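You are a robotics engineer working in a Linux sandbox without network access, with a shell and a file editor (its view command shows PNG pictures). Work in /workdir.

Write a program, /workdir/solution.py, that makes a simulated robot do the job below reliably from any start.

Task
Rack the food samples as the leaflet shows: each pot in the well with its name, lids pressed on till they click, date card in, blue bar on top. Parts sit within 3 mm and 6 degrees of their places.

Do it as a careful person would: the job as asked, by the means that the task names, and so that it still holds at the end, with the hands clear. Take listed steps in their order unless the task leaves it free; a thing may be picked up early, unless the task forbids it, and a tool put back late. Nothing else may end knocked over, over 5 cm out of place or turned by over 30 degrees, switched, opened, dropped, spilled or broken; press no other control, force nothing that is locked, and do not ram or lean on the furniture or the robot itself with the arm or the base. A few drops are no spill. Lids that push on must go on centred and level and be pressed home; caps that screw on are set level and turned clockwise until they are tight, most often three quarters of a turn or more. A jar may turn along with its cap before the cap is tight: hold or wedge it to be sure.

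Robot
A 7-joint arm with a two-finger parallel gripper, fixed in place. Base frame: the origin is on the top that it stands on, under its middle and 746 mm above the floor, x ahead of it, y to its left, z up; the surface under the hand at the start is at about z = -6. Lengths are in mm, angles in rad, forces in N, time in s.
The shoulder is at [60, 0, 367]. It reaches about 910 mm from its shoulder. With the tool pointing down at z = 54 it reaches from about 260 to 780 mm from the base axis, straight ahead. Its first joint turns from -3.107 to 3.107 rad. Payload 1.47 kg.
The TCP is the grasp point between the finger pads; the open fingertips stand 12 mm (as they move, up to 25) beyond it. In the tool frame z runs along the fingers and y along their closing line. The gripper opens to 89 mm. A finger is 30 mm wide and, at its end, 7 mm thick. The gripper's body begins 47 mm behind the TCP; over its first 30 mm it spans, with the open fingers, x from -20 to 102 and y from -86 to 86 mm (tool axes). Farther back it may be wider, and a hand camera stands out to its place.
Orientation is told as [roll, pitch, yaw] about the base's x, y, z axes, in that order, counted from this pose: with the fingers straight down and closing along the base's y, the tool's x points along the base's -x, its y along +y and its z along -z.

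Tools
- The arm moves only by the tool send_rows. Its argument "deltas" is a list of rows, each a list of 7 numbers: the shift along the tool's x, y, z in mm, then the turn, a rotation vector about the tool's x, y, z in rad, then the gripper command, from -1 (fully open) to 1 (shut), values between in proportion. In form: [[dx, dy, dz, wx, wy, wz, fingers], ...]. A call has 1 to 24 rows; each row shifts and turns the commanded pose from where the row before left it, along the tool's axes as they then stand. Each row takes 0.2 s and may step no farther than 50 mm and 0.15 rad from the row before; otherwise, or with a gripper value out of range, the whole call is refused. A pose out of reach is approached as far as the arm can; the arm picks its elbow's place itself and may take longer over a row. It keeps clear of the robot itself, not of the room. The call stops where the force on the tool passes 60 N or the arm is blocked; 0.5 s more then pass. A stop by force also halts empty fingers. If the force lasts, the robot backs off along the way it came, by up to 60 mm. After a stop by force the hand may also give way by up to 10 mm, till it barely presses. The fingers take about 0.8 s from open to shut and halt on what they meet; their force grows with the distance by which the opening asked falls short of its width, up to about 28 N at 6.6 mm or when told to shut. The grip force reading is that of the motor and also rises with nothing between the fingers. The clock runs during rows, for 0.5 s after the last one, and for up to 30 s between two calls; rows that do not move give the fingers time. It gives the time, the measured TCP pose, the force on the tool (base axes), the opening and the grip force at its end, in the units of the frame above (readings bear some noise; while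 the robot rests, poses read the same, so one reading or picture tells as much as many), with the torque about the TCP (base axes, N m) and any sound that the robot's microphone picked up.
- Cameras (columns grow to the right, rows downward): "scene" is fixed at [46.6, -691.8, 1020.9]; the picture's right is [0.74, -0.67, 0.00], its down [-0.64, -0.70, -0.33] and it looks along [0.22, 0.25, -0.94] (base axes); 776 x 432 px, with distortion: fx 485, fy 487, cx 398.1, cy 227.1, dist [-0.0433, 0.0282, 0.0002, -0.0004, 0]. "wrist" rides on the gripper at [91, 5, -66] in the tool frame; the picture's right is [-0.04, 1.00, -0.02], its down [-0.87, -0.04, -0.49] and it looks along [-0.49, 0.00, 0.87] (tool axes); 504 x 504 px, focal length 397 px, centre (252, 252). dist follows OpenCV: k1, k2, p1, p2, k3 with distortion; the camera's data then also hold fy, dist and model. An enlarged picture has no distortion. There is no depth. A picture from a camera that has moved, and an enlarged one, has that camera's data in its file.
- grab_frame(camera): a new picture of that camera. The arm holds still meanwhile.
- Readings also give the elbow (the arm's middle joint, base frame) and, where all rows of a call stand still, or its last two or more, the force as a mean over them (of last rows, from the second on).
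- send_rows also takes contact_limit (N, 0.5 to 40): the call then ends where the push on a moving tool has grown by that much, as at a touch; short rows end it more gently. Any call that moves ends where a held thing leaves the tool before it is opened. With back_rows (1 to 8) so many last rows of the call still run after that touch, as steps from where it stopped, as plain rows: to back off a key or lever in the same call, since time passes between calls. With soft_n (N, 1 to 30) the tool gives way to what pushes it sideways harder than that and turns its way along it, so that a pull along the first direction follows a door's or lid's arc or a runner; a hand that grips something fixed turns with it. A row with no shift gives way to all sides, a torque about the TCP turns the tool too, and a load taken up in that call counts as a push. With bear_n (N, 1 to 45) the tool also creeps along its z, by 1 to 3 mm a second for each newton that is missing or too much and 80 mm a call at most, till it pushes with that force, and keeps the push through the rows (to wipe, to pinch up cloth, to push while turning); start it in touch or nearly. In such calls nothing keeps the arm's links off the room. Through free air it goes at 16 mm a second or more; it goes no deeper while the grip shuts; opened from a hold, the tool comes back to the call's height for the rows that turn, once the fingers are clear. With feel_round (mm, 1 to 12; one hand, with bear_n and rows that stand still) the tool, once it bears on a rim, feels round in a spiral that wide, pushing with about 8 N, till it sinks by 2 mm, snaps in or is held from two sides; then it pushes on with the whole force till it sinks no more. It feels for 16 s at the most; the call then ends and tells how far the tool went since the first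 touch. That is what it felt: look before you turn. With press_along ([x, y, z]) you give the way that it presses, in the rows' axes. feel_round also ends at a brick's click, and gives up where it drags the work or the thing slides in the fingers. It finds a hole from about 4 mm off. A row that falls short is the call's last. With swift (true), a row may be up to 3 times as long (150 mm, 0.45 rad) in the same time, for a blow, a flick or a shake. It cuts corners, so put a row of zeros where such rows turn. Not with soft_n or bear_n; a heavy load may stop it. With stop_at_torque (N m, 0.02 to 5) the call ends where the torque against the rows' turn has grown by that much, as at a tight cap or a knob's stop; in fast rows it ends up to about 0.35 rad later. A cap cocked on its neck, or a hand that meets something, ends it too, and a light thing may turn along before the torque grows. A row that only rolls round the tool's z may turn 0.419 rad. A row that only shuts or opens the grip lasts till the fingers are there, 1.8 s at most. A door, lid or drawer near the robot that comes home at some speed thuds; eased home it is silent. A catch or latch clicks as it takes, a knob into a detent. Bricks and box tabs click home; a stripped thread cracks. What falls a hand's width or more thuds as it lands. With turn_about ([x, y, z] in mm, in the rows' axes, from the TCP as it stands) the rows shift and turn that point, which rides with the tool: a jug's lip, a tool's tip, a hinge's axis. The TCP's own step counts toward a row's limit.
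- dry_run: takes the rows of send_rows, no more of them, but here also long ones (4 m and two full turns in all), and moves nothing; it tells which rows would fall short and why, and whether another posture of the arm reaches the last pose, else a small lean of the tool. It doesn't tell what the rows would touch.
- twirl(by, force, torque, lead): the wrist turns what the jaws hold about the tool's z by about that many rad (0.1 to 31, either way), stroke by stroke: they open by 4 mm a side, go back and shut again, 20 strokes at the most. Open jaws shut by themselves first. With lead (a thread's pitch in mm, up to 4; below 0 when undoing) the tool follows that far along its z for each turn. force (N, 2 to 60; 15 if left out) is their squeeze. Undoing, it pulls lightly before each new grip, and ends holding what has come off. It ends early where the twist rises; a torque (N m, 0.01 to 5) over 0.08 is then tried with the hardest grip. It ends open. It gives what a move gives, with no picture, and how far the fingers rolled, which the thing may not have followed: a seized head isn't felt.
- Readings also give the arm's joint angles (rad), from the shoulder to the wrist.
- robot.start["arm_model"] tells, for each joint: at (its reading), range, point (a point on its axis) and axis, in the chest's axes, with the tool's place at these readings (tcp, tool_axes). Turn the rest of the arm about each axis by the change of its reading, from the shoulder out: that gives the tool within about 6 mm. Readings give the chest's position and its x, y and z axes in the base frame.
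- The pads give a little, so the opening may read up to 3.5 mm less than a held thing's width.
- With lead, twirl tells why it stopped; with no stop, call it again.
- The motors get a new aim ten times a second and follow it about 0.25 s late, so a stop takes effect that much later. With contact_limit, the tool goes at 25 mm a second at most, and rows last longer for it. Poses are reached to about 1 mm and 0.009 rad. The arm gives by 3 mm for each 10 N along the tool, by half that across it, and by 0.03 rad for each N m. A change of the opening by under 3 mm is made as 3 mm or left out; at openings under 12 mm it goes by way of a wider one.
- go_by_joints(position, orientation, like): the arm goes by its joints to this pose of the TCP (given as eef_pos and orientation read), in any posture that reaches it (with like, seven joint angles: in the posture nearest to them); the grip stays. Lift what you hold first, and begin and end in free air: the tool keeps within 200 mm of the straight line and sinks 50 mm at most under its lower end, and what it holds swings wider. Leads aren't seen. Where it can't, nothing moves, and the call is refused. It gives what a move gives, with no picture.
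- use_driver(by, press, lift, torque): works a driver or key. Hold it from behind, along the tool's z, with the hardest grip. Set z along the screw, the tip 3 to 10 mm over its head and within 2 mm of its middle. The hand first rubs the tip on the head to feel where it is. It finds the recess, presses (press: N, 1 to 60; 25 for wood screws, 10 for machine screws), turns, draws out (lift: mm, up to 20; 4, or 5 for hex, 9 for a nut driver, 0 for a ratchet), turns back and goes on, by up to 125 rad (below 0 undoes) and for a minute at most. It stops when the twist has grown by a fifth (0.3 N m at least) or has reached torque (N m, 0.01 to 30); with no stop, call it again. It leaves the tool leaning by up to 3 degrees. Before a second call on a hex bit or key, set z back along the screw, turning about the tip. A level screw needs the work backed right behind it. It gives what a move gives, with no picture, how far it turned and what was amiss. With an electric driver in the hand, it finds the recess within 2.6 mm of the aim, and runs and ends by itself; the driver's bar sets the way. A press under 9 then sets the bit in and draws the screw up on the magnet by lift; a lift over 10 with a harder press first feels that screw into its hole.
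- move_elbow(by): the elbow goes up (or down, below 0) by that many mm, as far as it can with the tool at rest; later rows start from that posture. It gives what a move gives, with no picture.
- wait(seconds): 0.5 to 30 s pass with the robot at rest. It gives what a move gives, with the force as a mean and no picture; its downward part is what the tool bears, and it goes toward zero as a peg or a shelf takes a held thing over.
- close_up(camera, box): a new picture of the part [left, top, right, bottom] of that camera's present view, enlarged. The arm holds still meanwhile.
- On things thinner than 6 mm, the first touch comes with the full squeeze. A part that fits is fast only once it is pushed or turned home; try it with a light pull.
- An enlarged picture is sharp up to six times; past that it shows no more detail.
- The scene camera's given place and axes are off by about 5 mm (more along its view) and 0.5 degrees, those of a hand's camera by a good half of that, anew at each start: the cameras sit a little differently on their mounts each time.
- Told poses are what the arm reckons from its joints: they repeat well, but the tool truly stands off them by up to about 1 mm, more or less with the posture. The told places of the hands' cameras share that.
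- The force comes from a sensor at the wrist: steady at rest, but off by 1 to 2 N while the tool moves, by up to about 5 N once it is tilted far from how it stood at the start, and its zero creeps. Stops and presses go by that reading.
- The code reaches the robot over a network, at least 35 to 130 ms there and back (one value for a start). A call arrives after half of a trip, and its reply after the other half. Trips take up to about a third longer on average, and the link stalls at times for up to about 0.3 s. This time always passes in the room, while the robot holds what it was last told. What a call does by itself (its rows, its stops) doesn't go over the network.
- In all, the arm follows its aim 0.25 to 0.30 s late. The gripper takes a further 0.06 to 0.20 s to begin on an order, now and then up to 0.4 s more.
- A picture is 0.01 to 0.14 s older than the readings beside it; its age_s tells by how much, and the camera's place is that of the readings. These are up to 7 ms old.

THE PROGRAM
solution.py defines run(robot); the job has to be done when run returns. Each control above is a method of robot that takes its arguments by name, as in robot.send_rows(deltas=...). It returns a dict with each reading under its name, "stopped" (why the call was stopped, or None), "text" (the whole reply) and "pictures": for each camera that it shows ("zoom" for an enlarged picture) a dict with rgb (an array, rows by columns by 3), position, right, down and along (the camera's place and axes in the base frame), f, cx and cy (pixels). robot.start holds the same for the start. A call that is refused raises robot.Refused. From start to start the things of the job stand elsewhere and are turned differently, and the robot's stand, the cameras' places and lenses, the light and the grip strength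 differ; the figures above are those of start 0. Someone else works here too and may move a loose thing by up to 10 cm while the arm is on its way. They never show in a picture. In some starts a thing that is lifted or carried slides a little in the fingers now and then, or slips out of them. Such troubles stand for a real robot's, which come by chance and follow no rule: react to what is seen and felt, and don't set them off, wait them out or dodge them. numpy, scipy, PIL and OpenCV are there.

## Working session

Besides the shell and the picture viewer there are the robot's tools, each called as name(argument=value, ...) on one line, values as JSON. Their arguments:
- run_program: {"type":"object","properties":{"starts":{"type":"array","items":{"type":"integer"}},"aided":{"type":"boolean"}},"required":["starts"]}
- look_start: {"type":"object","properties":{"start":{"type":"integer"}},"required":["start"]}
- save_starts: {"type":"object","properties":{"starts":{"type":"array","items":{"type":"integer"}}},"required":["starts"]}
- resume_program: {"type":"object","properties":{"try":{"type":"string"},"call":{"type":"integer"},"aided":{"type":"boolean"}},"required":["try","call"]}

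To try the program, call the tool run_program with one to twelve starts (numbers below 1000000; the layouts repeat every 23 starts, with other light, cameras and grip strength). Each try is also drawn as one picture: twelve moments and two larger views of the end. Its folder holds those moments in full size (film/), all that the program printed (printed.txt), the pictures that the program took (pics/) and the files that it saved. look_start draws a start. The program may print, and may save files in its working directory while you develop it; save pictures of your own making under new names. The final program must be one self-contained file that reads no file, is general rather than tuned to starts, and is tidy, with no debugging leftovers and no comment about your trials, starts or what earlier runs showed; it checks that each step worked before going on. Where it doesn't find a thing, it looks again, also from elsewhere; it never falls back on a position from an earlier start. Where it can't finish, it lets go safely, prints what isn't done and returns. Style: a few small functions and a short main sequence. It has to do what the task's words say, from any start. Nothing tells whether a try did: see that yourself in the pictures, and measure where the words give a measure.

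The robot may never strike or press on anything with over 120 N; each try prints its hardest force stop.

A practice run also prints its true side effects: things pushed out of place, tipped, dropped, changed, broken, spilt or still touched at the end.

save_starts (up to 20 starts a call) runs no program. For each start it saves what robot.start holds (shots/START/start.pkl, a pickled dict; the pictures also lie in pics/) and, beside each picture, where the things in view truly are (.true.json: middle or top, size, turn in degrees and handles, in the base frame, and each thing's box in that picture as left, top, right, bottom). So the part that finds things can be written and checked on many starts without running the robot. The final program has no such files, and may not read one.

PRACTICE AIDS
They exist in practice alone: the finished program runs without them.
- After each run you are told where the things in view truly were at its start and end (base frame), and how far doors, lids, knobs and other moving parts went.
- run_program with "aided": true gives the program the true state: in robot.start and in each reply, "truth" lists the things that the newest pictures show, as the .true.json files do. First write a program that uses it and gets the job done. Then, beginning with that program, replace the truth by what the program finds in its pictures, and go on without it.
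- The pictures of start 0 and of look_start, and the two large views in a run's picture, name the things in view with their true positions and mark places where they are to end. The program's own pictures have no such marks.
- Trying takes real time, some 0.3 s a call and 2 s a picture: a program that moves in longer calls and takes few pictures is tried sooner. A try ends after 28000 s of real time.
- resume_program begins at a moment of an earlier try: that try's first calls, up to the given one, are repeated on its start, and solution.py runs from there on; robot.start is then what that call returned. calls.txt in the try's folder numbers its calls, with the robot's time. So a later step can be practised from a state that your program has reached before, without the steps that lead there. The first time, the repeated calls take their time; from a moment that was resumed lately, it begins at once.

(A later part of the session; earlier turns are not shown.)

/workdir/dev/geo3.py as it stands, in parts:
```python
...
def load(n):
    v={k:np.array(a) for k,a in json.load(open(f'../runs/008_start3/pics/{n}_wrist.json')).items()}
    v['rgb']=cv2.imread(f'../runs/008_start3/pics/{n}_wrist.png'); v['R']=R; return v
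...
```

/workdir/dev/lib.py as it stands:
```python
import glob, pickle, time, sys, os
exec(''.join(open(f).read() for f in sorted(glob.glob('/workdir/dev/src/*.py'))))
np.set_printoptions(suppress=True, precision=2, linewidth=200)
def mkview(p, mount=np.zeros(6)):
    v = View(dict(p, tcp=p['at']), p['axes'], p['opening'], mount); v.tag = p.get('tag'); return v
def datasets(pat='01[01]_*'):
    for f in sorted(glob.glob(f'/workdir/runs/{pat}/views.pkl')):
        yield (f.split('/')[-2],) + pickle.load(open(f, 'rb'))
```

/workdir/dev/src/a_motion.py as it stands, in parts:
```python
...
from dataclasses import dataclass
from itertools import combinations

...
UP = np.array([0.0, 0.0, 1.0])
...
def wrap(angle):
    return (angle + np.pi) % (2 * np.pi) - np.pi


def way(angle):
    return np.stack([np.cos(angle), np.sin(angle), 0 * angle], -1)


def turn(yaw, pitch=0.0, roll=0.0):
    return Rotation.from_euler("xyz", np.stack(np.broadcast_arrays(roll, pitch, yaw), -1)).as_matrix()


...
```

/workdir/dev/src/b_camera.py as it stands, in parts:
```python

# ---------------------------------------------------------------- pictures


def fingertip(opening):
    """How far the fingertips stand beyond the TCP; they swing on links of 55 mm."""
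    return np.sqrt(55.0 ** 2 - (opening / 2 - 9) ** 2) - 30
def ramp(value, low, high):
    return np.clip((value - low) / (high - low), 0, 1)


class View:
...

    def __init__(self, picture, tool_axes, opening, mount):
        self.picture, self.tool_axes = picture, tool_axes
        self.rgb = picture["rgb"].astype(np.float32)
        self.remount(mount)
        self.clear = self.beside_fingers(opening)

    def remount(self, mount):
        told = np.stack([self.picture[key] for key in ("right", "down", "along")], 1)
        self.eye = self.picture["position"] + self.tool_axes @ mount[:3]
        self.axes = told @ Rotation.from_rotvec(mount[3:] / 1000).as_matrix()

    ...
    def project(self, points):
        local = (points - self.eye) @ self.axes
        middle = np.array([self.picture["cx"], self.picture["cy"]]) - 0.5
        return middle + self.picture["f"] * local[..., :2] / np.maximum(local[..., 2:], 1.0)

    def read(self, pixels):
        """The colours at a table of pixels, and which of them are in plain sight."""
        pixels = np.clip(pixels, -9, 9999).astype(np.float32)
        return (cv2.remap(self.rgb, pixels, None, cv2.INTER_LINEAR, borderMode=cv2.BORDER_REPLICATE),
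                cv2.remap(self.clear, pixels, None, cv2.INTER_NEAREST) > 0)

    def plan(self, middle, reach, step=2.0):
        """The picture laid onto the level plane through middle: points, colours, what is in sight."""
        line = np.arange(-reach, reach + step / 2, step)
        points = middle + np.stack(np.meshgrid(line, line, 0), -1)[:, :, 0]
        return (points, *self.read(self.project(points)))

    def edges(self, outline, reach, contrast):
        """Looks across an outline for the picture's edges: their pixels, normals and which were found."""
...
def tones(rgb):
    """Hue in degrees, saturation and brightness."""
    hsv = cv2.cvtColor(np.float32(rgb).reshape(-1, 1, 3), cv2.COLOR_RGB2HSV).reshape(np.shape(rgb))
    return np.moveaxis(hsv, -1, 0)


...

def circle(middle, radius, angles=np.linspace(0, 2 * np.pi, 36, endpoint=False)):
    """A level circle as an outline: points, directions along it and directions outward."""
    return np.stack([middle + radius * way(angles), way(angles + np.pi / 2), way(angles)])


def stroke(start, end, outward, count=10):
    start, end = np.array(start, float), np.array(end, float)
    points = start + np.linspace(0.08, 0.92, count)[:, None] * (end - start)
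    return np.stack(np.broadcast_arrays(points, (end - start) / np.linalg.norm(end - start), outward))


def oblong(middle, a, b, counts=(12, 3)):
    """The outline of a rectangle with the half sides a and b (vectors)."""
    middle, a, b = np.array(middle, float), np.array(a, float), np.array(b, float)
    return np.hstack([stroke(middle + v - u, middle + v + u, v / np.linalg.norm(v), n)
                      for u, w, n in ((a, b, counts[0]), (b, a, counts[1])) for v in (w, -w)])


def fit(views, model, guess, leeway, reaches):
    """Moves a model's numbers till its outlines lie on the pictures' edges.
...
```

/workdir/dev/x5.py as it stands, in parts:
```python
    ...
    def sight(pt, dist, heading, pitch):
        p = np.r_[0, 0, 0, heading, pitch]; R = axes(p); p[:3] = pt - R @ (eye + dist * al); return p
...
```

View /workdir/dev/m.png

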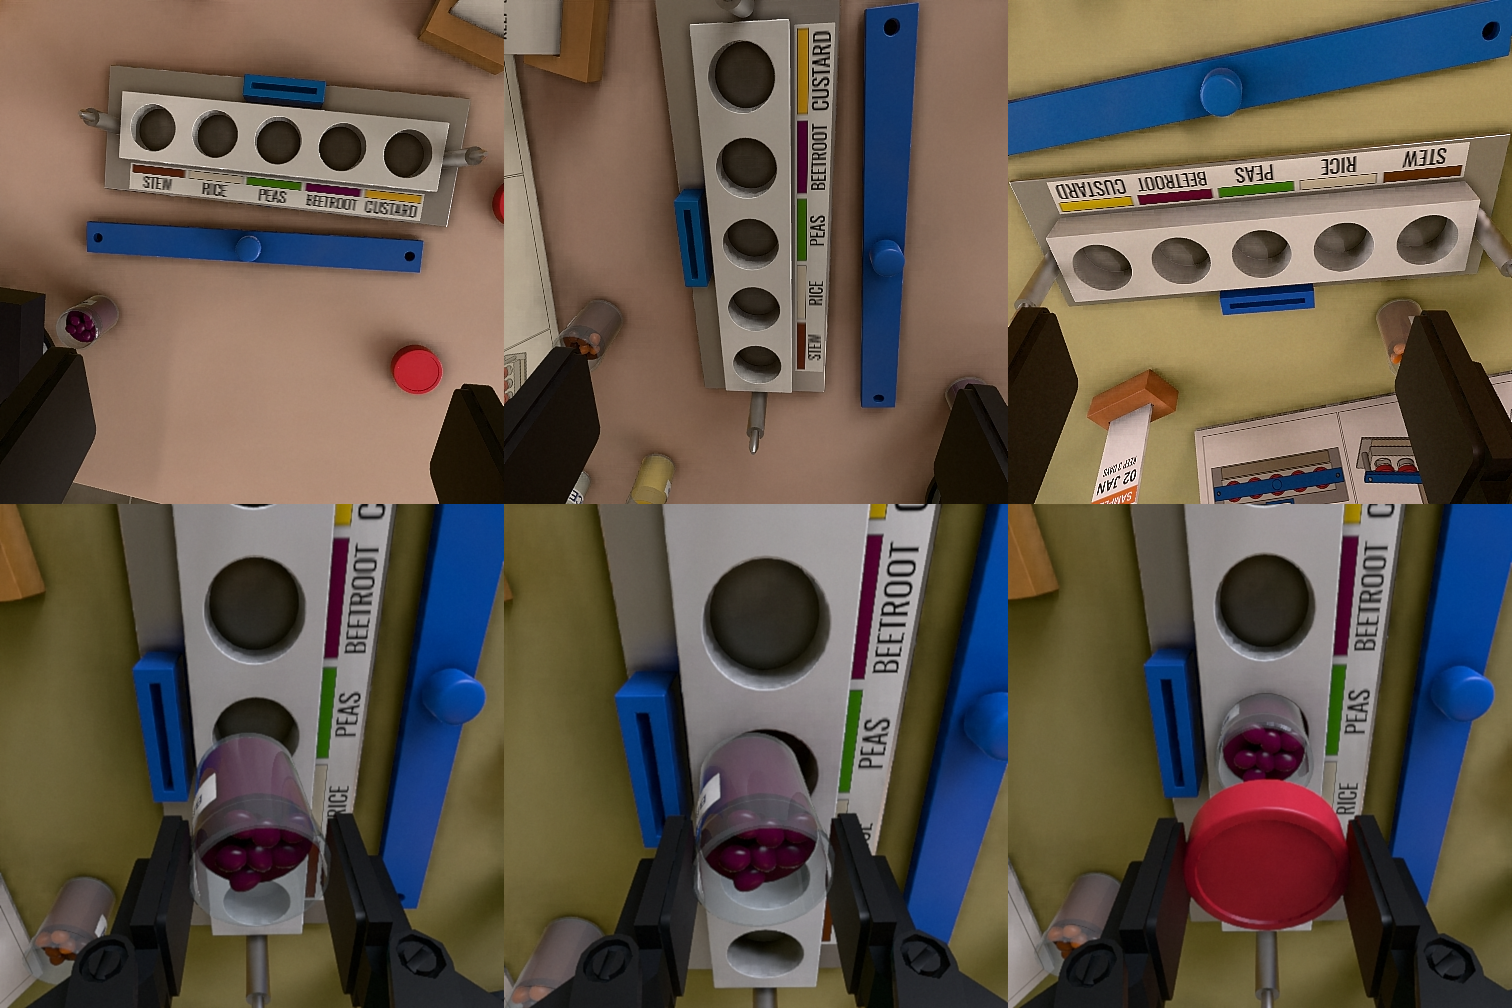

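```bash
cd /workdir/dev && cp -r src src_old && cat > src/c_things.py <<'E'


# ---------------------------------------------------------------- the things
# Shapes are given for a rack whose wells are 58 mm apart; all parts share the rack's scale.
# A thing's own frame has its origin under its middle; x runs along the rack and the card, and across the bar.

FOODS = ("stew", "rice", "peas", "beetroot", "custard")
WELL_PITCH, WELL_RADIUS, BLOCK_TOP = 58.0, 20.7, 34.0
SLOT = np.array([0.0, 45.0, 36.0])
WELLS = np.array([[WELL_PITCH * i, 0.0, BLOCK_TOP] for i in range(-2, 3)])
STRIPS = WELLS + [0.0, -38.2, -27.0]
LEAFLET_LEAN = 0.49

# Boxes with rounded corners: x, y, half length, half width, corner radius, bottom, top.
SOLIDS = {
    "pot": [(0, 0, 0, 0, 21, 0, 56)],
    "lid": [(0, 0, 0, 0, 24.4, 0, 13.5)],
    "card": [(0, 0, 28, 1.5, 0, 0, 110)],
    "stand": [(0, 0, 40, 22, 0, 0, 24)],
    "bar": [(0, 0, 16, 170, 0, 0, 9), (0, 0, 0, 0, 11, 0, 31)],
    "rack": [(0, -2, 172, 60, 0, 0, 7), (0, 0, 147, 30, 0, 0, 34), (0, 45, 36.5, 9, 0, 0, 36),
             (-158, 0, 0, 0, 7, 0, 89), (158, 0, 0, 0, 7, 0, 89)],
    "leaflet": [(0, 0, 210, 4, 0, 0, 297)],
    "robot": [(-3, 48, 138, 173, 0, 68, 100), (0, 0, 0, 0, 105, -20, 100), (60, 0, 0, 0, 70, 100, 430),
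              (-110, 180, 0, 0, 40, 100, 1200)],
}


@dataclass(eq=False)
class Thing:
    name: str
    foot: np.ndarray
    yaw: float = 0.0
    scale: float = 1.0
    pitch: float = 0.0
    roll: float = 0.0

    @property
    def kind(self):
        return "pot" if self.name in FOODS else self.name

    @property
    def axes(self):
        return turn(self.yaw, self.pitch, self.roll)

    def at(self, points):
        return self.foot + self.scale * np.asarray(points) @ self.axes.T

    def local(self, points):
        return (points - self.foot) @ self.axes / self.scale

    def outline(self, *parts):
        outline = np.hstack(parts)
        return np.stack([self.at(outline[0]), *(outline[1:] @ self.axes.T)])

    def nudged(self, change):
        """A copy that is moved along its own x, y, z and turned by yaw, pitch, roll."""
        return Thing(self.name, self.foot + turn(self.yaw) @ change[:3], self.yaw + change[3], self.scale,
                     self.pitch + change[4], self.roll + change[5])

    def distance(self, points):
        """How far the points are from the thing; below zero inside it."""
        boxes, local = np.array(SOLIDS[self.kind]), self.local(points)[..., None, :]
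        off = np.abs(local[..., :2] - boxes[:, :2]) - boxes[:, 2:4]
        beside = beyond(off[..., 0], off[..., 1]) - boxes[:, 4]
        over = np.maximum(boxes[:, 5] - local[..., 2], local[..., 2] - boxes[:, 6])
        return self.scale * beyond(beside, over).min(-1)


def beyond(a, b):
    return np.hypot(np.maximum(a, 0), np.maximum(b, 0)) + np.minimum(np.maximum(a, b), 0)


def box_outline(eye, box):
    """The silhouette of a box as seen from the eye."""
    x, y, length, width, _, bottom, top = box
    middle, half = np.array([x, y, (top + bottom) / 2]), np.array([length, width, (top - bottom) / 2])
    faces = np.vstack([np.eye(3), -np.eye(3)])
    shown = faces @ (eye - middle) > np.abs(faces) @ half
    strokes = []
    for front, back in product(faces[shown], faces[~shown]):
        edge, along = middle + (front + back) * half, np.cross(front, back) * half
        if along.any():
            strokes.append(stroke(edge - along, edge + along, front + back, 3 + int(np.abs(along).max() / 4)))
    return np.hstack(strokes)


def drum_outline(eye, heights, radii):
    """The silhouette of a round thing: near side of its foot, its flanks, far side of its top."""
    facing, half = np.arctan2(eye[1], eye[0]), np.arccos(min(radii[0] / np.hypot(*eye[:2]), 1))
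    spread = np.linspace(-0.95, 0.95, 20)
    parts = [circle(heights[0] * UP, radii[0], facing + half * spread[1:-1]),
             circle(heights[-1] * UP, radii[-1], facing + np.pi + (np.pi - half) * spread)]
    for side in way(facing + np.array([-half, half])):
        low, high = (radii[i] * side + heights[i] * UP for i in (0, 1))
        parts.append(stroke(low, high, side, int(heights[1] / 4)))
    return np.hstack(parts if half > 0.3 else parts[1:2])


RACK_EDGES = np.hstack([oblong([0, 0, BLOCK_TOP], [146.8, 0, 0], [0, 30, 0], (40, 12)),
                        oblong(SLOT, [36.4, 0, 0], [0, 9.1, 0])])
SLOT_EDGES = oblong(SLOT, [29, 0, 0], [0, 2.3, 0], (12, 1))
WELL_EDGES = np.hstack([circle(well, WELL_RADIUS) for well in WELLS])
LEAFLET_EDGES = oblong([0, 0, 150], [210, 0, 0], [0, 0, 148], (12, 10))
FOOD_EDGE = circle(40.0 * UP, 17.8)


def outlines(thing, view):
    """The edges that a thing shows in a view, in its own frame, each with its kind of contrast."""
    eye = thing.local(view.eye)
    if thing.kind == "rack":
        return [(WELL_EDGES, dark_inside), (SLOT_EDGES, dark_inside), (RACK_EDGES, any_step)]
    if thing.kind == "pot":
        far = FOOD_EDGE[:, FOOD_EDGE[2] @ eye < 10]
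        return [(drum_outline(eye, (0, 42, 56), (19.0, 19.3, 20.6)), any_step), (far, any_step)]
    if thing.kind == "lid":
        return [(drum_outline(eye, (0, 13.2), (24.3, 24.3)), red_inside)]
    if thing.kind == "leaflet":
        return [(LEAFLET_EDGES, any_step)]
    return [(box_outline(eye, SOLIDS[thing.kind][0]), blue_inside if thing.kind == "bar" else any_step)]


def refine(thing, views, leeway, reaches=(6, 4, 2, 1.2)):
    """Fits a thing to the pictures, within a leeway for its x, y, z, yaw, pitch and roll."""
    shapes = {view: outlines(thing, view) for view in views}
    free = np.eye(6)[np.nonzero(leeway)]

    def model(values, view):
        moved = thing.nudged(values @ free)
        return [(moved.outline(shape), contrast) for shape, contrast in shapes[view]]

    values, match = fit(views, model, np.zeros(len(free)), free @ leeway, reaches)
    return thing.nudged(values @ free), match


def calibrate(views, rack):
    """Fits the rack and the camera's mount together to views from several sides."""
    def model(values, view):
        view.remount(values[5:])
        moved = Thing("rack", values[:3], *values[3:5])
        return [(moved.outline(shape), contrast) for shape, contrast in outlines(moved, view)]

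    leeway, values = [20, 20, 20, 0.1, 0.1, 3, 3, 3, 5, 5, 5], [*rack.foot, rack.yaw, rack.scale]
    values, _ = fit(views, lambda *case: model(*case)[:1], values + [0] * 6, leeway, (14, 10, 6))
    values, match = fit(views, model, [*values[:5]] + [0] * 6, leeway, (6, 4, 3, 1.5, 1.5))
    return Thing("rack", values[:3], *values[3:5]), values[5:], match
E
cat > src/d_find.py <<'E'


# ---------------------------------------------------------------- finding things

# What a thing shows from above: the outline of its top, and the turns to try it in.
TOPS = {
    "pot": (FOOD_EDGE, [0.0]),
    "lid": (circle(13.2 * UP, 24.3), [0.0]),
    "stand": (oblong([0, 0, 24], [40, 0, 0], [0, 22, 0], (20, 12)), np.arange(0, np.pi, 0.13)),
    "bar": (oblong([0, 0, 9], [0, 170, 0], [16, 0, 0], (30, 12)), np.arange(0, np.pi, 0.035)),
}
# The colour of that top and its spread: hue, saturation, brightness against the table (log), mottling.
LOOKS = {
    "stew": ((24, 0.82, -0.35, 0.45), (5, 0.12, 0.25, 0.10)),
    "rice": ((43, 0.20, 0.10, 0.12), (10, 0.07, 0.25, 0.05)),
    "peas": ((95, 0.82, -0.50, 0.35), (10, 0.18, 0.35, 0.15)),
    "beetroot": ((-25, 0.80, -0.55, 0.42), (11, 0.18, 0.30, 0.20)),
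    "custard": ((48, 0.90, 0.38, 0.04), (5, 0.12, 0.25, 0.05)),
    "lid": ((4, 0.90, 0.33, 0.02), (8, 0.15, 0.35, 0.06)),
    "stand": ((33, 0.76, 0.05, 0.10), (6, 0.13, 0.35, 0.40)),
    "bar": ((215, 0.88, 0.25, 0.05), (8, 0.15, 0.50, 0.20)),
}


def mean_over(image, seen, kernel):
    """The mean of the visible part under a kernel, and the share that is visible."""
    kernel, seen = np.float32(kernel) / np.sum(kernel), np.float32(seen)
    share = cv2.filter2D(seen, -1, kernel, borderType=cv2.BORDER_CONSTANT)
    total = cv2.filter2D(np.float32(image) * seen, -1, kernel, borderType=cv2.BORDER_CONSTANT)
    return total / np.maximum(share, 1e-3), share


def ring(inner, outer):
    line = np.arange(-(outer // PLAN_STEP), outer // PLAN_STEP + 1) * PLAN_STEP
    radius = np.hypot(*np.meshgrid(line, line))
    return (radius >= inner) & (radius <= outer)


def peaks(score, least):
    """Places of the local maxima, best first."""
    places = np.argwhere((score > least) & (score == ndimage.maximum_filter(score, 15)))
    return sorted(map(tuple, places), key=lambda place: -score[place])[:80]


def spot_rack(view):
    """Looks for five dark wells in a row, with the blue card holder behind them."""
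    points, rgb, seen = view.plan(BLOCK_TOP - 6)
    light = np.log(rgb.min(-1) + 20)
    inside, share = mean_over(light, seen, ring(0, 15))
    hollow = (mean_over(light, seen, ring(23, 28))[0] - inside) * (share > 0.9)
    best, rack = 0.25, None
    for first, last in combinations(peaks(hollow, 0.25), 2):
        span = points[last] - points[first]
        scale = np.linalg.norm(span) / (4 * WELL_PITCH)
        row = hollow[tuple(np.linspace(first, last, 9).round().astype(int).T)]
        score = min(row[::2].min(), row[::2].min() - row[1::2].max())
        if not 0.8 < scale < 1.2 or score < best:
            continue
        for yaw in np.arctan2(span[1], span[0]) + np.array([0, np.pi]):
            guess = Thing("rack", points[first] + span / 2 - BLOCK_TOP * scale * UP, yaw, scale)
            red, _, blue = view.colours(guess.at(SLOT_EDGES[0]))[0].mean(0)
            if blue > 1.5 * red:
                best, rack = score, guess
    return rack


def spot_leaflet(views, rack):
    """Tries the white sheet in all places behind the rack."""
    grid = np.mgrid[-300:301:15, 60:380:10, -0.5:0.51:0.06].reshape(3, -1).T
    feet, axes_ = rack.at(grid * [1, 1, 0]), turn(rack.yaw + grid[:, 2], 0.0, -LEAFLET_LEAN)
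    inner, outer = (feet[:, None] + rack.scale * (LEAFLET_EDGES[0] + off * LEAFLET_EDGES[2]) @ axes_.swapaxes(1, 2)
                    for off in (-11, 11))
    score = np.zeros(len(grid))
    for view in views:
        (paper, seen), (ground, seen_too) = view.colours(inner), view.colours(outer)
        score += np.sum((ramp(tones(ground)[1], 0.1, 0.25) - ramp(tones(paper)[1], 0.1, 0.25)) * (seen & seen_too), 1)
    best = np.argmax(score)
    leaflet = Thing("leaflet", feet[best], rack.yaw + grid[best, 2], rack.scale, roll=-LEAFLET_LEAN)
    return refine(leaflet, views, (10, 10, 0, 0.05, 0, 0.02), (12, 8, 4))[0]


def outline_scores(rgb, seen, outline, yaws):
    """How well a level outline fits the edges of a plan at each place, and in which turn."""
    light = np.log(rgb + 15)
    slope = np.sum((cv2.Sobel(light, -1, 1, 0) + 1j * cv2.Sobel(light, -1, 0, 1)) ** 2, -1)
    slope *= ndimage.binary_erosion(seen) / (np.abs(slope) + 0.15)
    half = int(np.linalg.norm(outline[0, :, :2], axis=1).max() / PLAN_STEP) + 1
    slope = np.pad(np.dstack([slope.real, slope.imag]).astype(np.float32), [(half, half), (half, half), (0, 0)])
    scores = []
    for yaw in yaws:
        points, _, outward = outline @ turn(yaw).T
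        columns, rows = np.round(points[:, :2].T / PLAN_STEP).astype(int) + half
        kernel = np.zeros((2 * half + 1, 2 * half + 1, 2), np.float32)
        np.add.at(kernel, (rows, columns), way(2 * np.arctan2(outward[:, 1], outward[:, 0]))[:, :2] / len(rows))
        scores.append(cv2.matchTemplate(slope, kernel, cv2.TM_CCORR))
    return np.max(scores, 0), np.take(yaws, np.argmax(scores, 0))


def unlikeness(view, thing):
    """How far the colours at a thing's place are from those that it should have."""
    points, _, outward = TOPS[thing.kind][0]
    inside = view.colours(thing.at(np.vstack([points - depth * outward for depth in (4, 7, 11)])))[0]
    table = np.median(view.colours(thing.at(points + 14 * outward))[0], 0)
    hue, saturation, value = tones(inside.mean(0) if thing.kind == "pot" else np.median(inside, 0))
    usual, spread = np.array(LOOKS[thing.name])
    off = [hue, saturation, np.log((value + 1) / (table.max() + 1)), inside.mean(1).std() / (inside.mean() + 1)] - usual
    off[0] = (off[0] + 180) % 360 - 180
    return np.sum((off / spread) ** 2)


def sightings(view, rack, kind):
    """Things of this kind that seem to stand on the table in this view, each with a score."""
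    outline, yaws = TOPS[kind]
    top = rack.scale * outline[0, 0, 2]
    points, rgb, seen = view.plan(rack.foot[2] + top)
    scores, turns = outline_scores(rgb, seen, outline * rack.scale, yaws)
    for place, name in product(peaks(scores, 0.3), FOODS if kind == "pot" else [kind]):
        thing = Thing(name, points[place] - top * UP, turns[place], rack.scale)
        yield scores[place] - 0.03 * unlikeness(view, thing), thing


def spot(views, rack, kind, others):
    """The things of a kind in these views, surest first; others are known things, which may hide them."""
    found = []
    for view in views:
        for score, thing in sightings(view, rack, kind):
            ray = np.linspace(thing.at([0, 0, TOPS[kind][0][0, 0, 2]]), view.eye, 80)
            if score > 0.25 and all(other.distance(ray).min() > 4 for other in others):
                found.append((score, thing))
    things = []
    for score, thing in sorted(found, key=lambda pair: -pair[0]):
        if all(other.distance(thing.foot) > 10 for other in things):
            thing.score = score  # DEV
            things.append(thing)
    return things


def white_of(view, rack):
    """The colour cast, from the rack's white block."""
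    between = (WELLS[:-1] + WELLS[1:]) / 2 + np.array([[[0, y, 0]] for y in (-22, -15, 15, 22)])
    white = np.median(view.colours(rack.at(between))[0], (0, 1))
    return white / white.mean()


def read_strips(views, rack):
    """The food that each well is for, by the colour strip at its name."""
    view = min(views, key=lambda view: max(rack.local(view.eye)[1], -30) - 99 * view.colours(rack.at(STRIPS))[1].sum())
    points = STRIPS[:, None] + np.linspace(-20, 20, 9)[:, None] * [1, 0, 0]
    hue, saturation, _ = tones(np.median(view.colours(rack.at(points))[0], 1))
    usual = np.array([LOOKS[food][0] for food in FOODS])
    apart = (saturation * np.exp(1j * np.radians(hue)))[:, None] - usual[:, 1] * np.exp(1j * np.radians(usual[:, 0]))
    return [FOODS[i] for i in linear_sum_assignment(np.abs(apart) ** 2)[1]]
E
python3 - <<'E'
s=open('/workdir/dev/src/b_camera.py').read()
s=s.replace('''    def __init__(self, picture, tool_axes, opening, mount):
        self.picture, self.tool_axes = picture, tool_axes
        self.rgb = picture["rgb"].astype(np.float32)''','''    def __init__(self, picture, tool_axes, opening, mount, white):
        self.picture, self.tool_axes = picture, tool_axes
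        self.rgb = np.float32(picture["rgb"] / white)''')
s=s.replace('''    def plan(self, middle, reach, step=2.0):
        """The picture laid onto the level plane through middle: points, colours, what is in sight."""
        line = np.arange(-reach, reach + step / 2, step)
        points = middle + np.stack(np.meshgrid(line, line, 0), -1)[:, :, 0]
        return (points, *self.read(self.project(points)))
''','''    def colours(self, points):
        rgb, seen = self.read(self.project(points).reshape(-1, points.shape[-2], 2))
        return rgb.reshape(points.shape), seen.reshape(points.shape[:-1])

    def plan(self, height):
        """The picture laid onto the level plane at this height: points, colours, what is in sight."""
        far = (height - self.eye[2]) / min(self.axes[2, 2], -0.3)
        line = np.arange(-0.7 * far - 40, 0.7 * far + 40, PLAN_STEP)
        x, y, _ = self.eye + far * self.axes[:, 2]
        points = np.stack(np.meshgrid(x + line, y + line, height), -1)[:, :, 0]
        return (points, *self.colours(points))
''')
s=s.replace('''# ---------------------------------------------------------------- pictures

''','''# ---------------------------------------------------------------- pictures

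PLAN_STEP = 2.0

''')
s=s.replace('''def circle(middle''','''def red_inside(inner, outer):
    drop = np.log((inner + 25) / (outer + 25))
    return (drop[..., 0] - drop[..., 1]) / 0.1


def blue_inside(inner, outer):
    drop = np.log((inner + 25) / (outer + 25))
    return (drop[..., 2] - drop[..., 0]) / 0.1


def circle(middle''')
open('/workdir/dev/src/b_camera.py','w').write(s)
s=open('/workdir/dev/src/a_motion.py').read().replace('import combinations','import combinations, product')
open('/workdir/dev/src/a_motion.py','w').write(s)
s=open('/workdir/dev/lib.py').read().replace("def mkview(p, mount=np.zeros(6)):","def mkview(p, mount=np.zeros(6), white=1.0):").replace("p['opening'], mount)","p['opening'], mount, white)")
s+='''def calibrated():
    cal=pickle.load(open('/workdir/dev/cal.pkl','rb'))
    for name,pics,known in datasets():
        foot,yaw,s,m=cal[name]; rack=Thing('rack',foot,yaw,s); w=white_of(mkview(pics[1],m),rack)
        yield name,[mkview(p,m,w) for p in pics],known,rack
ROBOT=Thing('robot',np.zeros(3))
'''
open('/workdir/dev/lib.py','w').write(s)
E
cat > t_det.py <<'E'
from lib import *
for name,V,known,rack in calibrated():
    t0=time.time(); S=[v for v in V if v.tag=='survey']
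    lf=spot_leaflet(S,rack); T=[t for t in known if 'leaf' in t['name']][0]
    print(name,'leaf',lf.nudged(np.r_[0,0,0,0,0,-lf.roll]).local(np.array(T['centre'])).round(),round(np.degrees(wrap(lf.yaw-np.radians(T['yaw']))),1),round(lf.roll,3),read_strips([v for v in V if v.tag=='cal'],rack)==list(FOODS),round(time.time()-t0,1))
    out=[]
    for kind in TOPS:
        for t in spot(S,rack,kind,[rack,lf,ROBOT]):
            d=min(np.linalg.norm(t.foot[:2]-u['centre'][:2]) for u in known if t.name in u['name'])
            out.append(f"{t.name[:4]}{t.score:.2f}/{d:.0f}"+('!!' if d>8 else ''))
    print('   ',' '.join(out).replace('0.','.'),round(time.time()-t0,1))
E
python3 t_det.py
```

```text
010_start12 leaf [  0.  95. 133.] 0.1 -0.498 True 0.6
    cust.93/1 peas.91/1 beet.90/2 rice.85/1 stew.80/1 rice.37/108!! cust.30/301!! rice.28/541!! cust.28/390!! cust.26/314!! lid.95/2 lid.94/1 lid.94/1 lid.93/1 lid.93/1 stan.64/1 stan.53/336!! stan.51/426!! stan.47/405!! stan.47/328!! stan.47/138!! stan.29/297!! stan.26/436!! bar.91/3 10.6
010_start15 leaf [ -0.  97. 132.] -0.3 -0.503 True 0.6
    cust.94/1 rice.93/1 peas.93/2 stew.92/3 beet.90/2 cust.31/774!! rice.28/133!! rice.27/730!! rice.27/103!! lid.92/3 lid.92/1 lid.91/3 lid.90/0 lid.89/3 stan.61/2 stan.56/222!! stan.53/226!! stan.50/187!! stan.47/135!! stan.44/318!! stan.35/196!! stan.30/561!! stan.28/413!! stan.28/865!! stan.27/822!! stan.27/191!! bar.95/1 10.4
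010_start16 leaf [ -1.  97. 133.] 0.4 -0.505 True 0.5
    beet.88/2 cust.88/1 peas.81/1 stew.73/2 rice.51/7 rice.33/376!! rice.32/137!! rice.28/189!! rice.25/484!! lid.91/1 lid.90/0 lid.90/0 lid.89/3 lid.87/0 stan.73/2 stan.31/499!! stan.28/569!! stan.28/615!! bar.93/1 10.8
010_start21 leaf [ -0.  98. 133.] -0.2 -0.495 True 0.6
    cust.92/4 stew.80/3 peas.80/2 rice.64/6 beet.50/9!! rice.37/233!! rice.35/155!! rice.34/252!! rice.30/135!! rice.26/333!! lid.97/2 lid.97/2 lid.96/0 lid.96/2 lid.96/1 stan.71/1 stan.49/455!! stan.49/663!! stan.43/546!! stan.41/684!! stan.41/589!! stan.41/596!! stan.40/161!! stan.39/239!! stan.36/235!! stan.35/682!! stan.34/369!! stan.33/610!! stan.33/502!! stan.32/611!! stan.31/559!! stan.31/554!! stan.30/553!! stan.30/284!! stan.30/263!! stan.29/366!! stan.28/171!! stan.26/503!! stan.26/329!! bar.95/2 bar.41/759!! 9.8
011_start0 leaf [  0.  97. 133.] -0.4 -0.513 True 0.5
    cust.95/1 beet.93/2 peas.89/1 stew.83/2 rice.72/1 rice.39/433!! rice.33/415!! rice.27/416!! rice.27/90!! lid.97/1 lid.96/1 lid.96/1 lid.94/2 lid.94/2 stan.67/1 stan.42/564!! stan.40/605!! stan.39/868!! stan.38/365!! stan.36/734!! stan.35/686!! stan.35/818!! stan.34/254!! stan.33/174!! stan.27/296!! stan.27/637!! stan.27/382!! stan.26/690!! bar.90/1 12.4
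011_start10 leaf [  0.  97. 133.] 0.1 -0.515 True 0.6
    peas.86/1 cust.83/0 beet.80/3 stew.77/3 rice.55/8!! rice.38/364!! rice.36/275!! rice.36/512!! rice.30/83!! rice.29/127!! cust.25/838!! lid.94/1 lid.94/3 lid.94/1 lid.94/2 lid.94/0 stan.65/2 stan.48/562!! stan.46/372!! stan.45/220!! stan.44/342!! stan.43/279!! stan.42/103!! stan.41/721!! stan.33/594!! stan.29/476!! bar.94/1 12.3
011_start14 leaf [  0.  98. 134.] -0.3 -0.517 True 0.6
    cust.90/1 stew.80/2 peas.78/2 beet.64/3 rice.64/1 rice.31/241!! lid.92/1 lid.92/3 lid.91/2 lid.91/1 lid.89/0 stan.67/2 stan.43/588!! stan.43/852!! stan.37/648!! stan.32/839!! stan.31/822!! stan.30/668!! stan.30/619!! bar.94/2 12.1
011_start18 leaf [ -0.  98. 132.] -0.2 -0.512 True 0.6
    cust.96/2 peas.92/1 beet.91/3 rice.91/1 stew.73/1 rice.31/378!! rice.27/222!! cust.27/532!! cust.26/467!! lid.93/1 lid.92/0 lid.91/2 lid.90/1 lid.71/1 stan.80/1 stan.34/392!! stan.34/909!! stan.28/947!! stan.25/226!! bar.94/1 11.5
011_start2 leaf [ -1.  97. 133.] 0.5 -0.512 True 0.6
    peas.95/1 beet.88/4 cust.84/0 rice.76/1 stew.71/3 rice.32/885!! rice.31/901!! rice.27/433!! lid.92/1 lid.90/1 lid.90/2 lid.90/1 lid.88/2 stan.70/1 stan.60/553!! stan.52/669!! stan.46/588!! stan.45/466!! stan.42/722!! stan.40/588!! stan.40/535!! stan.40/448!! stan.37/512!! stan.37/319!! stan.36/813!! stan.36/454!! stan.35/676!! stan.32/390!! stan.31/187!! stan.31/167!! stan.31/844!! stan.31/96!! stan.30/721!! stan.28/234!! stan.28/174!! stan.26/506!! stan.26/89!! stan.26/98!! stan.26/276!! stan.25/45!! bar.91/1 12.6
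011_start22 leaf [ -1.  97. 134.] -0.7 -0.514 True 0.5
    beet.92/3 peas.90/1 cust.90/5 stew.86/3 rice.83/2 cust.34/241!! rice.30/245!! rice.29/269!! rice.28/112!! rice.28/190!! rice.27/53!! lid.97/1 lid.97/2 lid.96/0 lid.96/1 lid.95/1 stan.58/2 stan.50/235!! stan.45/214!! stan.42/347!! stan.41/277!! stan.40/379!! stan.40/861!! stan.38/811!! stan.37/837!! stan.36/735!! stan.34/498!! stan.27/399!! stan.27/469!! bar.95/1 12.7
011_start4 leaf [ -1.  97. 133.] 0.0 -0.512 True 0.6
    cust.94/2 beet.93/3 peas.89/0 rice.86/1 stew.84/1 rice.40/178!! rice.38/202!! cust.31/1025!! rice.28/267!! cust.27/1103!! rice.26/182!! lid.95/1 lid.95/0 lid.94/1 lid.94/2 lid.94/1 stan.68/9!! stan.62/375!! stan.53/140!! stan.50/373!! stan.48/590!! stan.48/197!! stan.46/74!! stan.46/462!! stan.42/413!! stan.42/317!! stan.40/510!! stan.38/346!! stan.36/647!! stan.36/300!! stan.36/62!! stan.34/687!! stan.32/580!! stan.32/632!! stan.31/139!! stan.29/682!! stan.29/404!! stan.28/124!! stan.26/726!! stan.25/329!! bar.93/2 11.9
011_start44 leaf [ -0.  97. 133.] -0.2 -0.495 True 0.6
    cust.86/4 peas.84/2 stew.76/3 rice.65/1 rice.44/316!! rice.43/154!! rice.42/239!! rice.40/241!! rice.38/618!! beet.37/0 rice.35/190!! rice.34/286!! rice.32/545!! rice.32/435!! rice.32/321!! rice.31/377!! rice.31/295!! rice.29/621!! rice.29/610!! rice.28/319!! rice.28/427!! rice.28/457!! rice.27/271!! rice.27/342!! rice.27/278!! rice.26/269!! rice.26/561!! rice.26/357!! rice.26/516!! rice.25/117!! lid.88/2 lid.88/1 lid.87/3 lid.87/2 lid.86/2 stan.53/15!! stan.39/152!! stan.39/711!! stan.38/232!! stan.38/547!! stan.36/585!! stan.34/371!! stan.33/241!! stan.32/599!! stan.30/361!! stan.27/646!! bar.93/1 13.3
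011_start5 leaf [  3.  98. 134.] -0.1 -0.514 True 0.6
    peas.93/4 beet.91/1 cust.88/7 stew.83/3 rice.60/1 cust.35/961!! rice.35/396!! rice.33/349!! cust.27/368!! rice.26/773!! cust.25/927!! lid.93/3 lid.93/1 lid.92/3 lid.91/3 lid.90/2 stan.68/2 stan.44/806!! stan.44/694!! stan.43/449!! stan.43/842!! stan.38/352!! stan.37/553!! stan.36/195!! stan.36/490!! stan.35/415!! stan.35/323!! stan.32/323!! stan.32/563!! stan.32/391!! stan.30/267!! stan.29/865!! stan.28/742!! stan.27/675!! stan.27/192!! stan.27/548!! stan.26/210!! stan.26/188!! stan.26/448!! stan.25/232!! bar.93/3 12.9
011_start6 leaf [ -2.  96. 132.] -0.3 -0.508 True 0.6
    peas.94/1 cust.92/2 stew.87/4 beet.79/3 rice.78/3 stew.37/366!! rice.28/287!! rice.27/183!! rice.26/138!! rice.25/561!! lid.93/2 lid.92/2 lid.92/2 lid.92/2 lid.90/3 stan.69/2 stan.44/412!! stan.43/296!! stan.43/496!! stan.39/806!! stan.38/228!! stan.36/623!! stan.35/565!! stan.34/280!! stan.34/414!! stan.34/378!! stan.33/770!! stan.32/390!! stan.32/249!! stan.31/616!! stan.31/451!! stan.31/749!! stan.30/750!! stan.28/116!! stan.27/692!! stan.26/851!! stan.26/668!! stan.26/733!! stan.26/372!! stan.25/155!! stan.25/362!! stan.25/618!! bar.95/1 12.5
011_start8 leaf [ -1.  97. 132.] 0.2 -0.49 True 0.6
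    cust.91/1 beet.86/2 peas.80/2 stew.77/4 rice.69/1 rice.32/207!! rice.28/523!! rice.27/397!! rice.26/259!! lid.95/1 lid.95/2 lid.94/1 lid.94/3 lid.94/2 stan.61/1 stan.39/297!! stan.36/523!! stan.35/354!! stan.33/135!! stan.32/238!! stan.31/276!! bar.93/0 13.1
```

```bash
cd /workdir/dev && python3 - <<'E'
s=open('src/d_find.py').read()
a=s.index('# The colour of that top'); b=s.index('def mean_over')
s=s[:a]+'''# The look of that top and its spread: hue, saturation, mottling, and brightness and redness against the table.
LOOKS = {
    "stew": ((24, 0.82, 0.45, -0.35, 0.15), (5, 0.12, 0.10, 0.25, 0.05)),
    "rice": ((43, 0.20, 0.12, 0.10, -0.07), (10, 0.07, 0.05, 0.25, 0.10)),
    "peas": ((95, 0.82, 0.35, -0.50, -0.15), (10, 0.18, 0.15, 0.35, 0.05)),
    "beetroot": ((-25, 0.78, 0.45, -0.55, 0.15), (12, 0.20, 0.25, 0.30, 0.05)),
    "custard": ((48, 0.90, 0.04, 0.38, 0.05), (5, 0.12, 0.05, 0.20, 0.15)),
    "lid": ((4, 0.90, 0.02, 0.33, 0.15), (8, 0.15, 0.06, 0.35, 0.05)),
    "stand": ((33, 0.76, 0.10, 0.05, 0.15), (7, 0.14, 0.40, 0.35, 0.035)),
    "bar": ((215, 0.88, 0.05, 0.25, -0.15), (8, 0.15, 0.20, 0.50, 0.05)),
}


'''+s[b:]
a=s.index('    usual, spread = np.array(LOOKS'); b=s.index('    off[0] =')
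s=s[:a]+'''    usual, spread = np.array(LOOKS[thing.name])
    redness = np.clip(np.log(colour[0] / colour[1] * table[1] / table[0]), -0.15, 0.15)
    off = [hue, saturation, inside.mean(1).std() / inside.mean(), np.log(value / table.max()), redness] - usual
'''+s[b:]
s=s.replace('''for depth in (4, 7, 11)])))[0]
    table = np.median(view.colours(thing.at(points + 14 * outward))[0], 0)
    hue, saturation, value = tones(inside.mean(0) if thing.kind == "pot" else np.median(inside, 0))''','''for depth in (4, 7, 11)])))[0] + 1
    table = np.median(view.colours(thing.at(points + 14 * outward))[0], 0) + 1
    colour = inside.mean(0) if thing.kind == "pot" else np.median(inside, 0)
    hue, saturation, value = tones(colour)''')
s=s.replace('peaks(scores, 0.3)','peaks(scores, 0.36)').replace('score > 0.25 and','score > 0.33 and').replace('np.pi, 0.035','np.pi, 0.05')
open('src/d_find.py','w').write(s)
s=open('src/c_things.py').read().replace('LEAFLET_LEAN = 0.49','LEAFLET_LEAN = 0.505'); open('src/c_things.py','w').write(s)
E
cat > t_fit.py <<'E'
from lib import *
rng=np.random.default_rng(0); R={}
for name,V,known,rack in calibrated():
    for v in V:
        if v.tag in('first','cal','survey'): continue
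        t=min((t for t in known if t['name']==v.tag),key=lambda t:np.linalg.norm(v.project(np.array(t['centre']))-252))
        n='lid' if 'lid' in v.tag else 'bar' if 'bar' in v.tag else 'stand' if 'date' in v.tag else v.tag.split()[0]
        if n=='stand': c=t; t=[t for t in known if 'stand' in t['name']][0]
        T=Thing(n,np.r_[t['centre'][:2],rack.foot[2]],np.radians(t['yaw'])+(np.pi/2 if n=='bar' else 0),rack.scale)
        lee=(8,8,0,.2*(n in('bar','stand')),0,0)
        if T.kind in('pot','lid'): T.yaw=np.arctan2(*(v.eye-T.foot)[1::-1])
        g=T.nudged(np.r_[4*way(rng.uniform(0,7)),rng.normal()*(.01 if n=='bar' else .06 if n=='stand' else 0),0,0])
        f,m=refine(g,[v],lee,(8,5,2.5,1.2))
        w=T.nudged(np.r_[rng.uniform(15,50)*way(rng.uniform(0,7)),0,0,0]); f2,m2=refine(w,[v],lee,(8,5,2.5,1.2))
        if np.linalg.norm(f2.foot-f.foot)<2: m2=0
        e=np.r_[T.local(f.foot)[:2],np.degrees(f.yaw-T.yaw),m,m2]; R.setdefault(T.kind,[]).append(e)
        if np.abs(e[:2]).max()>2.2 or m<.55: print(name,n,e)
        if n=='stand':
            C,m=max((refine(Thing('card',f.at([0,0,3.85]),f.yaw,f.scale,roll=r),[v],(1.5,1,0,.02,0,.03),(3,2,1.2)) for r in(-.055,.055)),key=lambda a:a[1])
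            R.setdefault('card',[]).append(np.r_[C.local(np.array(c['centre']))-[0,0,55],m])
for n,a in R.items():
    print(n,len(a)); print(np.percentile(a,[0,5,50,95,100],axis=0).T)
E
time python3 t_fit.py
```

```text
010_start16 beetroot [-2.47  0.84  0.    0.62  0.34]
011_start14 stand [-0.26  6.94 -0.59  0.87  0.19]
011_start14 stand [-0.54  5.68 -0.18  0.72  0.52]
011_start22 rice [-1.94  2.47  0.    0.58  0.35]
011_start22 custard [0.15 3.04 0.   0.81 0.36]
011_start22 stew [ 0.78 -2.52  0.    0.76  0.22]
011_start22 peas [ 0.06 -2.46  0.    0.71  0.09]
011_start4 stand [-0.47  5.24  6.79  0.7   0.37]
011_start4 stand [ 0.21 -2.64  0.99  0.74  0.65]
011_start5 stand [-1.75  8.11 -0.    0.78  0.35]
011_start5 peas [2.29 0.05 0.   0.74 0.26]
011_start6 stand [ 0.54  7.63 -0.17  0.76  0.57]
011_start6 rice [-0.78  1.03  0.    0.52  0.34]
pot 72
[[-2.47 -1.53  0.08  1.07  2.29]
 [-2.52 -1.8   0.2   1.13  3.04]
 [ 0.    0.    0.    0.    0.  ]
 [ 0.52  0.6   0.73  0.84  0.94]
 [ 0.09  0.12  0.35  0.58  0.68]]
lid 40
[[-1.6  -0.97 -0.24  0.57  0.84]
 [-0.9  -0.65 -0.06  1.25  1.87]
 [ 0.    0.    0.    0.    0.  ]
 [ 0.66  0.88  1.    1.    1.  ]
 [ 0.    0.    0.03  0.21  0.43]]
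bar 15
[[-1.8  -1.39  0.14  0.95  1.03]
 [-1.14 -0.8   0.34  1.47  1.52]
 [-0.65 -0.54  0.05  0.37  0.51]
 [ 0.9   0.95  1.    1.    1.  ]
 [ 0.    0.    0.04  0.17  0.26]]
stand 30
[[-1.75 -1.55 -0.1   1.14  1.98]
 [-2.64 -1.24  0.49  7.32  8.11]
 [-1.41 -0.86 -0.15  1.39  6.79]
 [ 0.7   0.73  0.78  0.91  0.93]
 [ 0.19  0.28  0.45  0.65  0.78]]
card 30
[[-3.11 -1.82 -0.03  1.26  3.05]
 [-7.32 -4.92 -0.57  1.78  2.29]
 [-0.42 -0.37  0.34  1.13  1.23]
 [ 0.55  0.7   0.82  0.91  0.91]]
real	0m8.652s
user	0m8.545s
sys	0m0.218s
```

```bash
cd /workdir/dev && cat >> lib.py <<'E'
def overlay(v,things,W=200,out=330,gain=1.3):
    c=v.project(things[0].at([0,0,SOLIDS[things[0].kind][0][6]/2])); k=out/W
    im=cv2.warpAffine(np.clip(v.rgb*gain,0,255).astype(np.uint8),np.c_[np.eye(2)*k,out/2-k*c],(out,out),flags=cv2.INTER_CUBIC)
    for t,col in zip(things,[(0,255,255),(255,0,255),(255,255,0)]):
        for sh,_ in outlines(t,v):
            for p in (v.project(t.outline(sh)[0])-c)*k+out/2: cv2.circle(im,tuple(np.clip(p*4,-9999,9999).round().astype(int).tolist()),4,col,-1,cv2.LINE_AA,2)
    return im
def sheet(ims,cols=5):
    ims=list(ims)
    while len(ims)%cols: ims.append(ims[0]*0)
    cv2.imwrite('/workdir/dev/m.png',np.vstack([np.hstack(ims[i:i+cols]) for i in range(0,len(ims),cols)])[...,::-1])
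E
cat > t_dim.py <<'E'
from lib import *
R=[];ims=[];F={}
for name,V,known,rack in calibrated():
    for v in V:
        if 'date' in v.tag and name in('011_start14','011_start5','011_start6') and len(ims)<5:
            t=[t for t in known if 'stand' in t['name']][0]; ims.append(overlay(v,[Thing('stand',np.r_[t['centre'][:2],rack.foot[2]],np.radians(t['yaw']),rack.scale)]))
        if 'sample' not in v.tag: continue
        t=[t for t in known if t['name']==v.tag][0]
        T=Thing(v.tag.split()[0],np.r_[t['centre'][:2],rack.foot[2]],0,rack.scale); f,m=refine(T,[v],(3,3,0,0,0,0),(3,2,1.2))
        row=[]
        for sh,con in outlines(f,v):
            o=f.outline(sh); px,n,found,seen=v.edges(o,2,con); g=np.sum((v.project(o[0]+o[2])-v.project(o[0]))*n,1)
            row.append(np.where(found,np.sum((px-v.project(o[0]))*n,1)/g,np.nan))
        if len(row[0])==58:
            R.append(row[0]); e=f.local(v.eye); d=sh[2]@e/np.hypot(*e[:2]); F.setdefault(f.name,[]).append([np.nanmedian(row[1][d<-.85]),np.nanmedian(row[1][d>-.4])])
print(np.nanpercentile(R,[25,50,75],axis=0).round(1))
for k,a in F.items(): print(k,np.nanmedian(a,0),np.nanstd(a,0))
sheet(ims)
E
python3 t_dim.py
```

```text
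[[ 0.2  0.1 -0.1 -0.2 -0.3 -0.3 -0.3 -0.3 -0.3 -0.3 -0.4 -0.3 -0.3 -0.3 -0.3 -0.2  0.   0.1 -1.2 -1.2 -1.  -1.1 -1.  -1.  -0.9 -0.8 -0.9 -0.6 -0.6 -0.7 -0.7 -0.8 -0.8 -1.  -0.8 -1.1 -1.3 -1.2  0.2
   0.1 -0.  -0.  -0.   0.1 -0.1 -0.2 -0.5 -0.7  0.1 -0.1  0.1  0.2 -0.  -0.3 -0.  -0.  -0.7 -0.6]
 [ 0.6  0.4  0.2  0.1  0.1 -0.1 -0.2 -0.2 -0.1 -0.1 -0.1 -0.1 -0.   0.   0.1  0.2  0.4  0.4 -0.5 -0.7 -0.4 -0.6 -0.5 -0.6 -0.4 -0.4 -0.4 -0.2 -0.2 -0.2 -0.4 -0.4 -0.3 -0.4 -0.2 -0.5 -0.4 -0.3  0.7
   0.5  0.4  0.3  0.3  0.3  0.3  0.2  0.1 -0.   0.5  0.4  0.4  0.4  0.5  0.4  0.4  0.5  0.1 -0.1]
 [ 1.   0.8  0.6  0.4  0.4  0.1  0.1  0.   0.   0.   0.   0.1  0.2  0.3  0.4  0.6  0.7  0.9 -0.  -0.   0.1 -0.  -0.  -0.2 -0.1 -0.1 -0.1 -0.  -0.1 -0.1 -0.1 -0.1 -0.  -0.1 -0.   0.  -0.   0.1  1.1
   0.9  0.9  0.7  0.9  0.8  0.8  0.7  0.6  0.7  0.9  0.8  0.8  0.9  1.   0.9  1.   0.9  0.6  0.3]]
beetroot [0.56 0.48] [0.77 0.45]
rice [1.01 0.82] [0.61 0.4 ]
peas [0.86 0.47] [0.53 0.37]
stew [0.76 0.53] [0.47 0.41]
custard [0.39 0.69] [0.36 0.38]
```

View /workdir/dev/m.png

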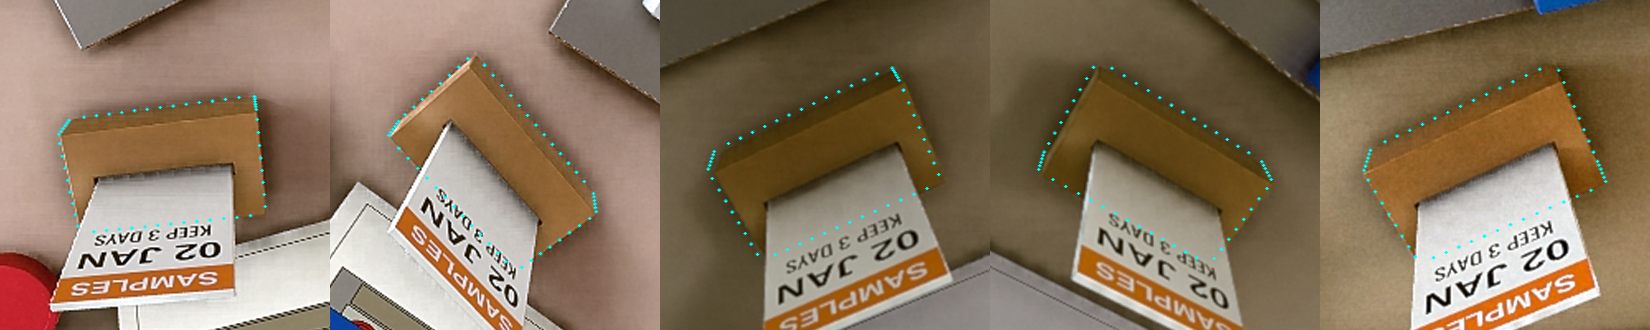

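```bash
cd /workdir/dev
tail -32 x4.py; grep -n -i -E "snap|bear" ../runs/009_start3/printed.txt | cut -c1-420 | head -8
```

```text
def run(robot):
    a = Arm(robot); a.g = W(14)
    c = np.array([458.2, -106.4, 0]); yaw = -0.806; R = tool(yaw + np.pi)
    def tr():
        r = zoom_on(robot, 'scene', c + [0, 0, 40], 55)
        print([(t['name'][:8], t['centre'], t['tilt'], t['foot_top_z']) for t in r['truth'] if np.hypot(*(np.array(t['centre']) - c)[:2]) < 20])
    tr()
    a.move(c + [0, 0, 95], R)
    for f in (25, 35, 45):
        a.last = robot.send_rows(deltas=[[0] * 6 + [a.g]] * 10, bear_n=f); say(f, a.last)
    for i in range(2):
        a.last = robot.send_rows(deltas=[[0, 0, 1.5, 0, 0, 0, a.g]]); say('more', a.last)
    a.last = robot.send_rows(deltas=[[0, 0, -30, 0, 0, 0, a.g]] * 3); say('up', a.last)
    tr()
    zoom_on(robot, 'scene', [236, -22, 22], 55)
4:45 [461.6, -107.2, 89.0] [-13.3, 5.4, 44.8] 13.6  {'heard': 'snap'}
```

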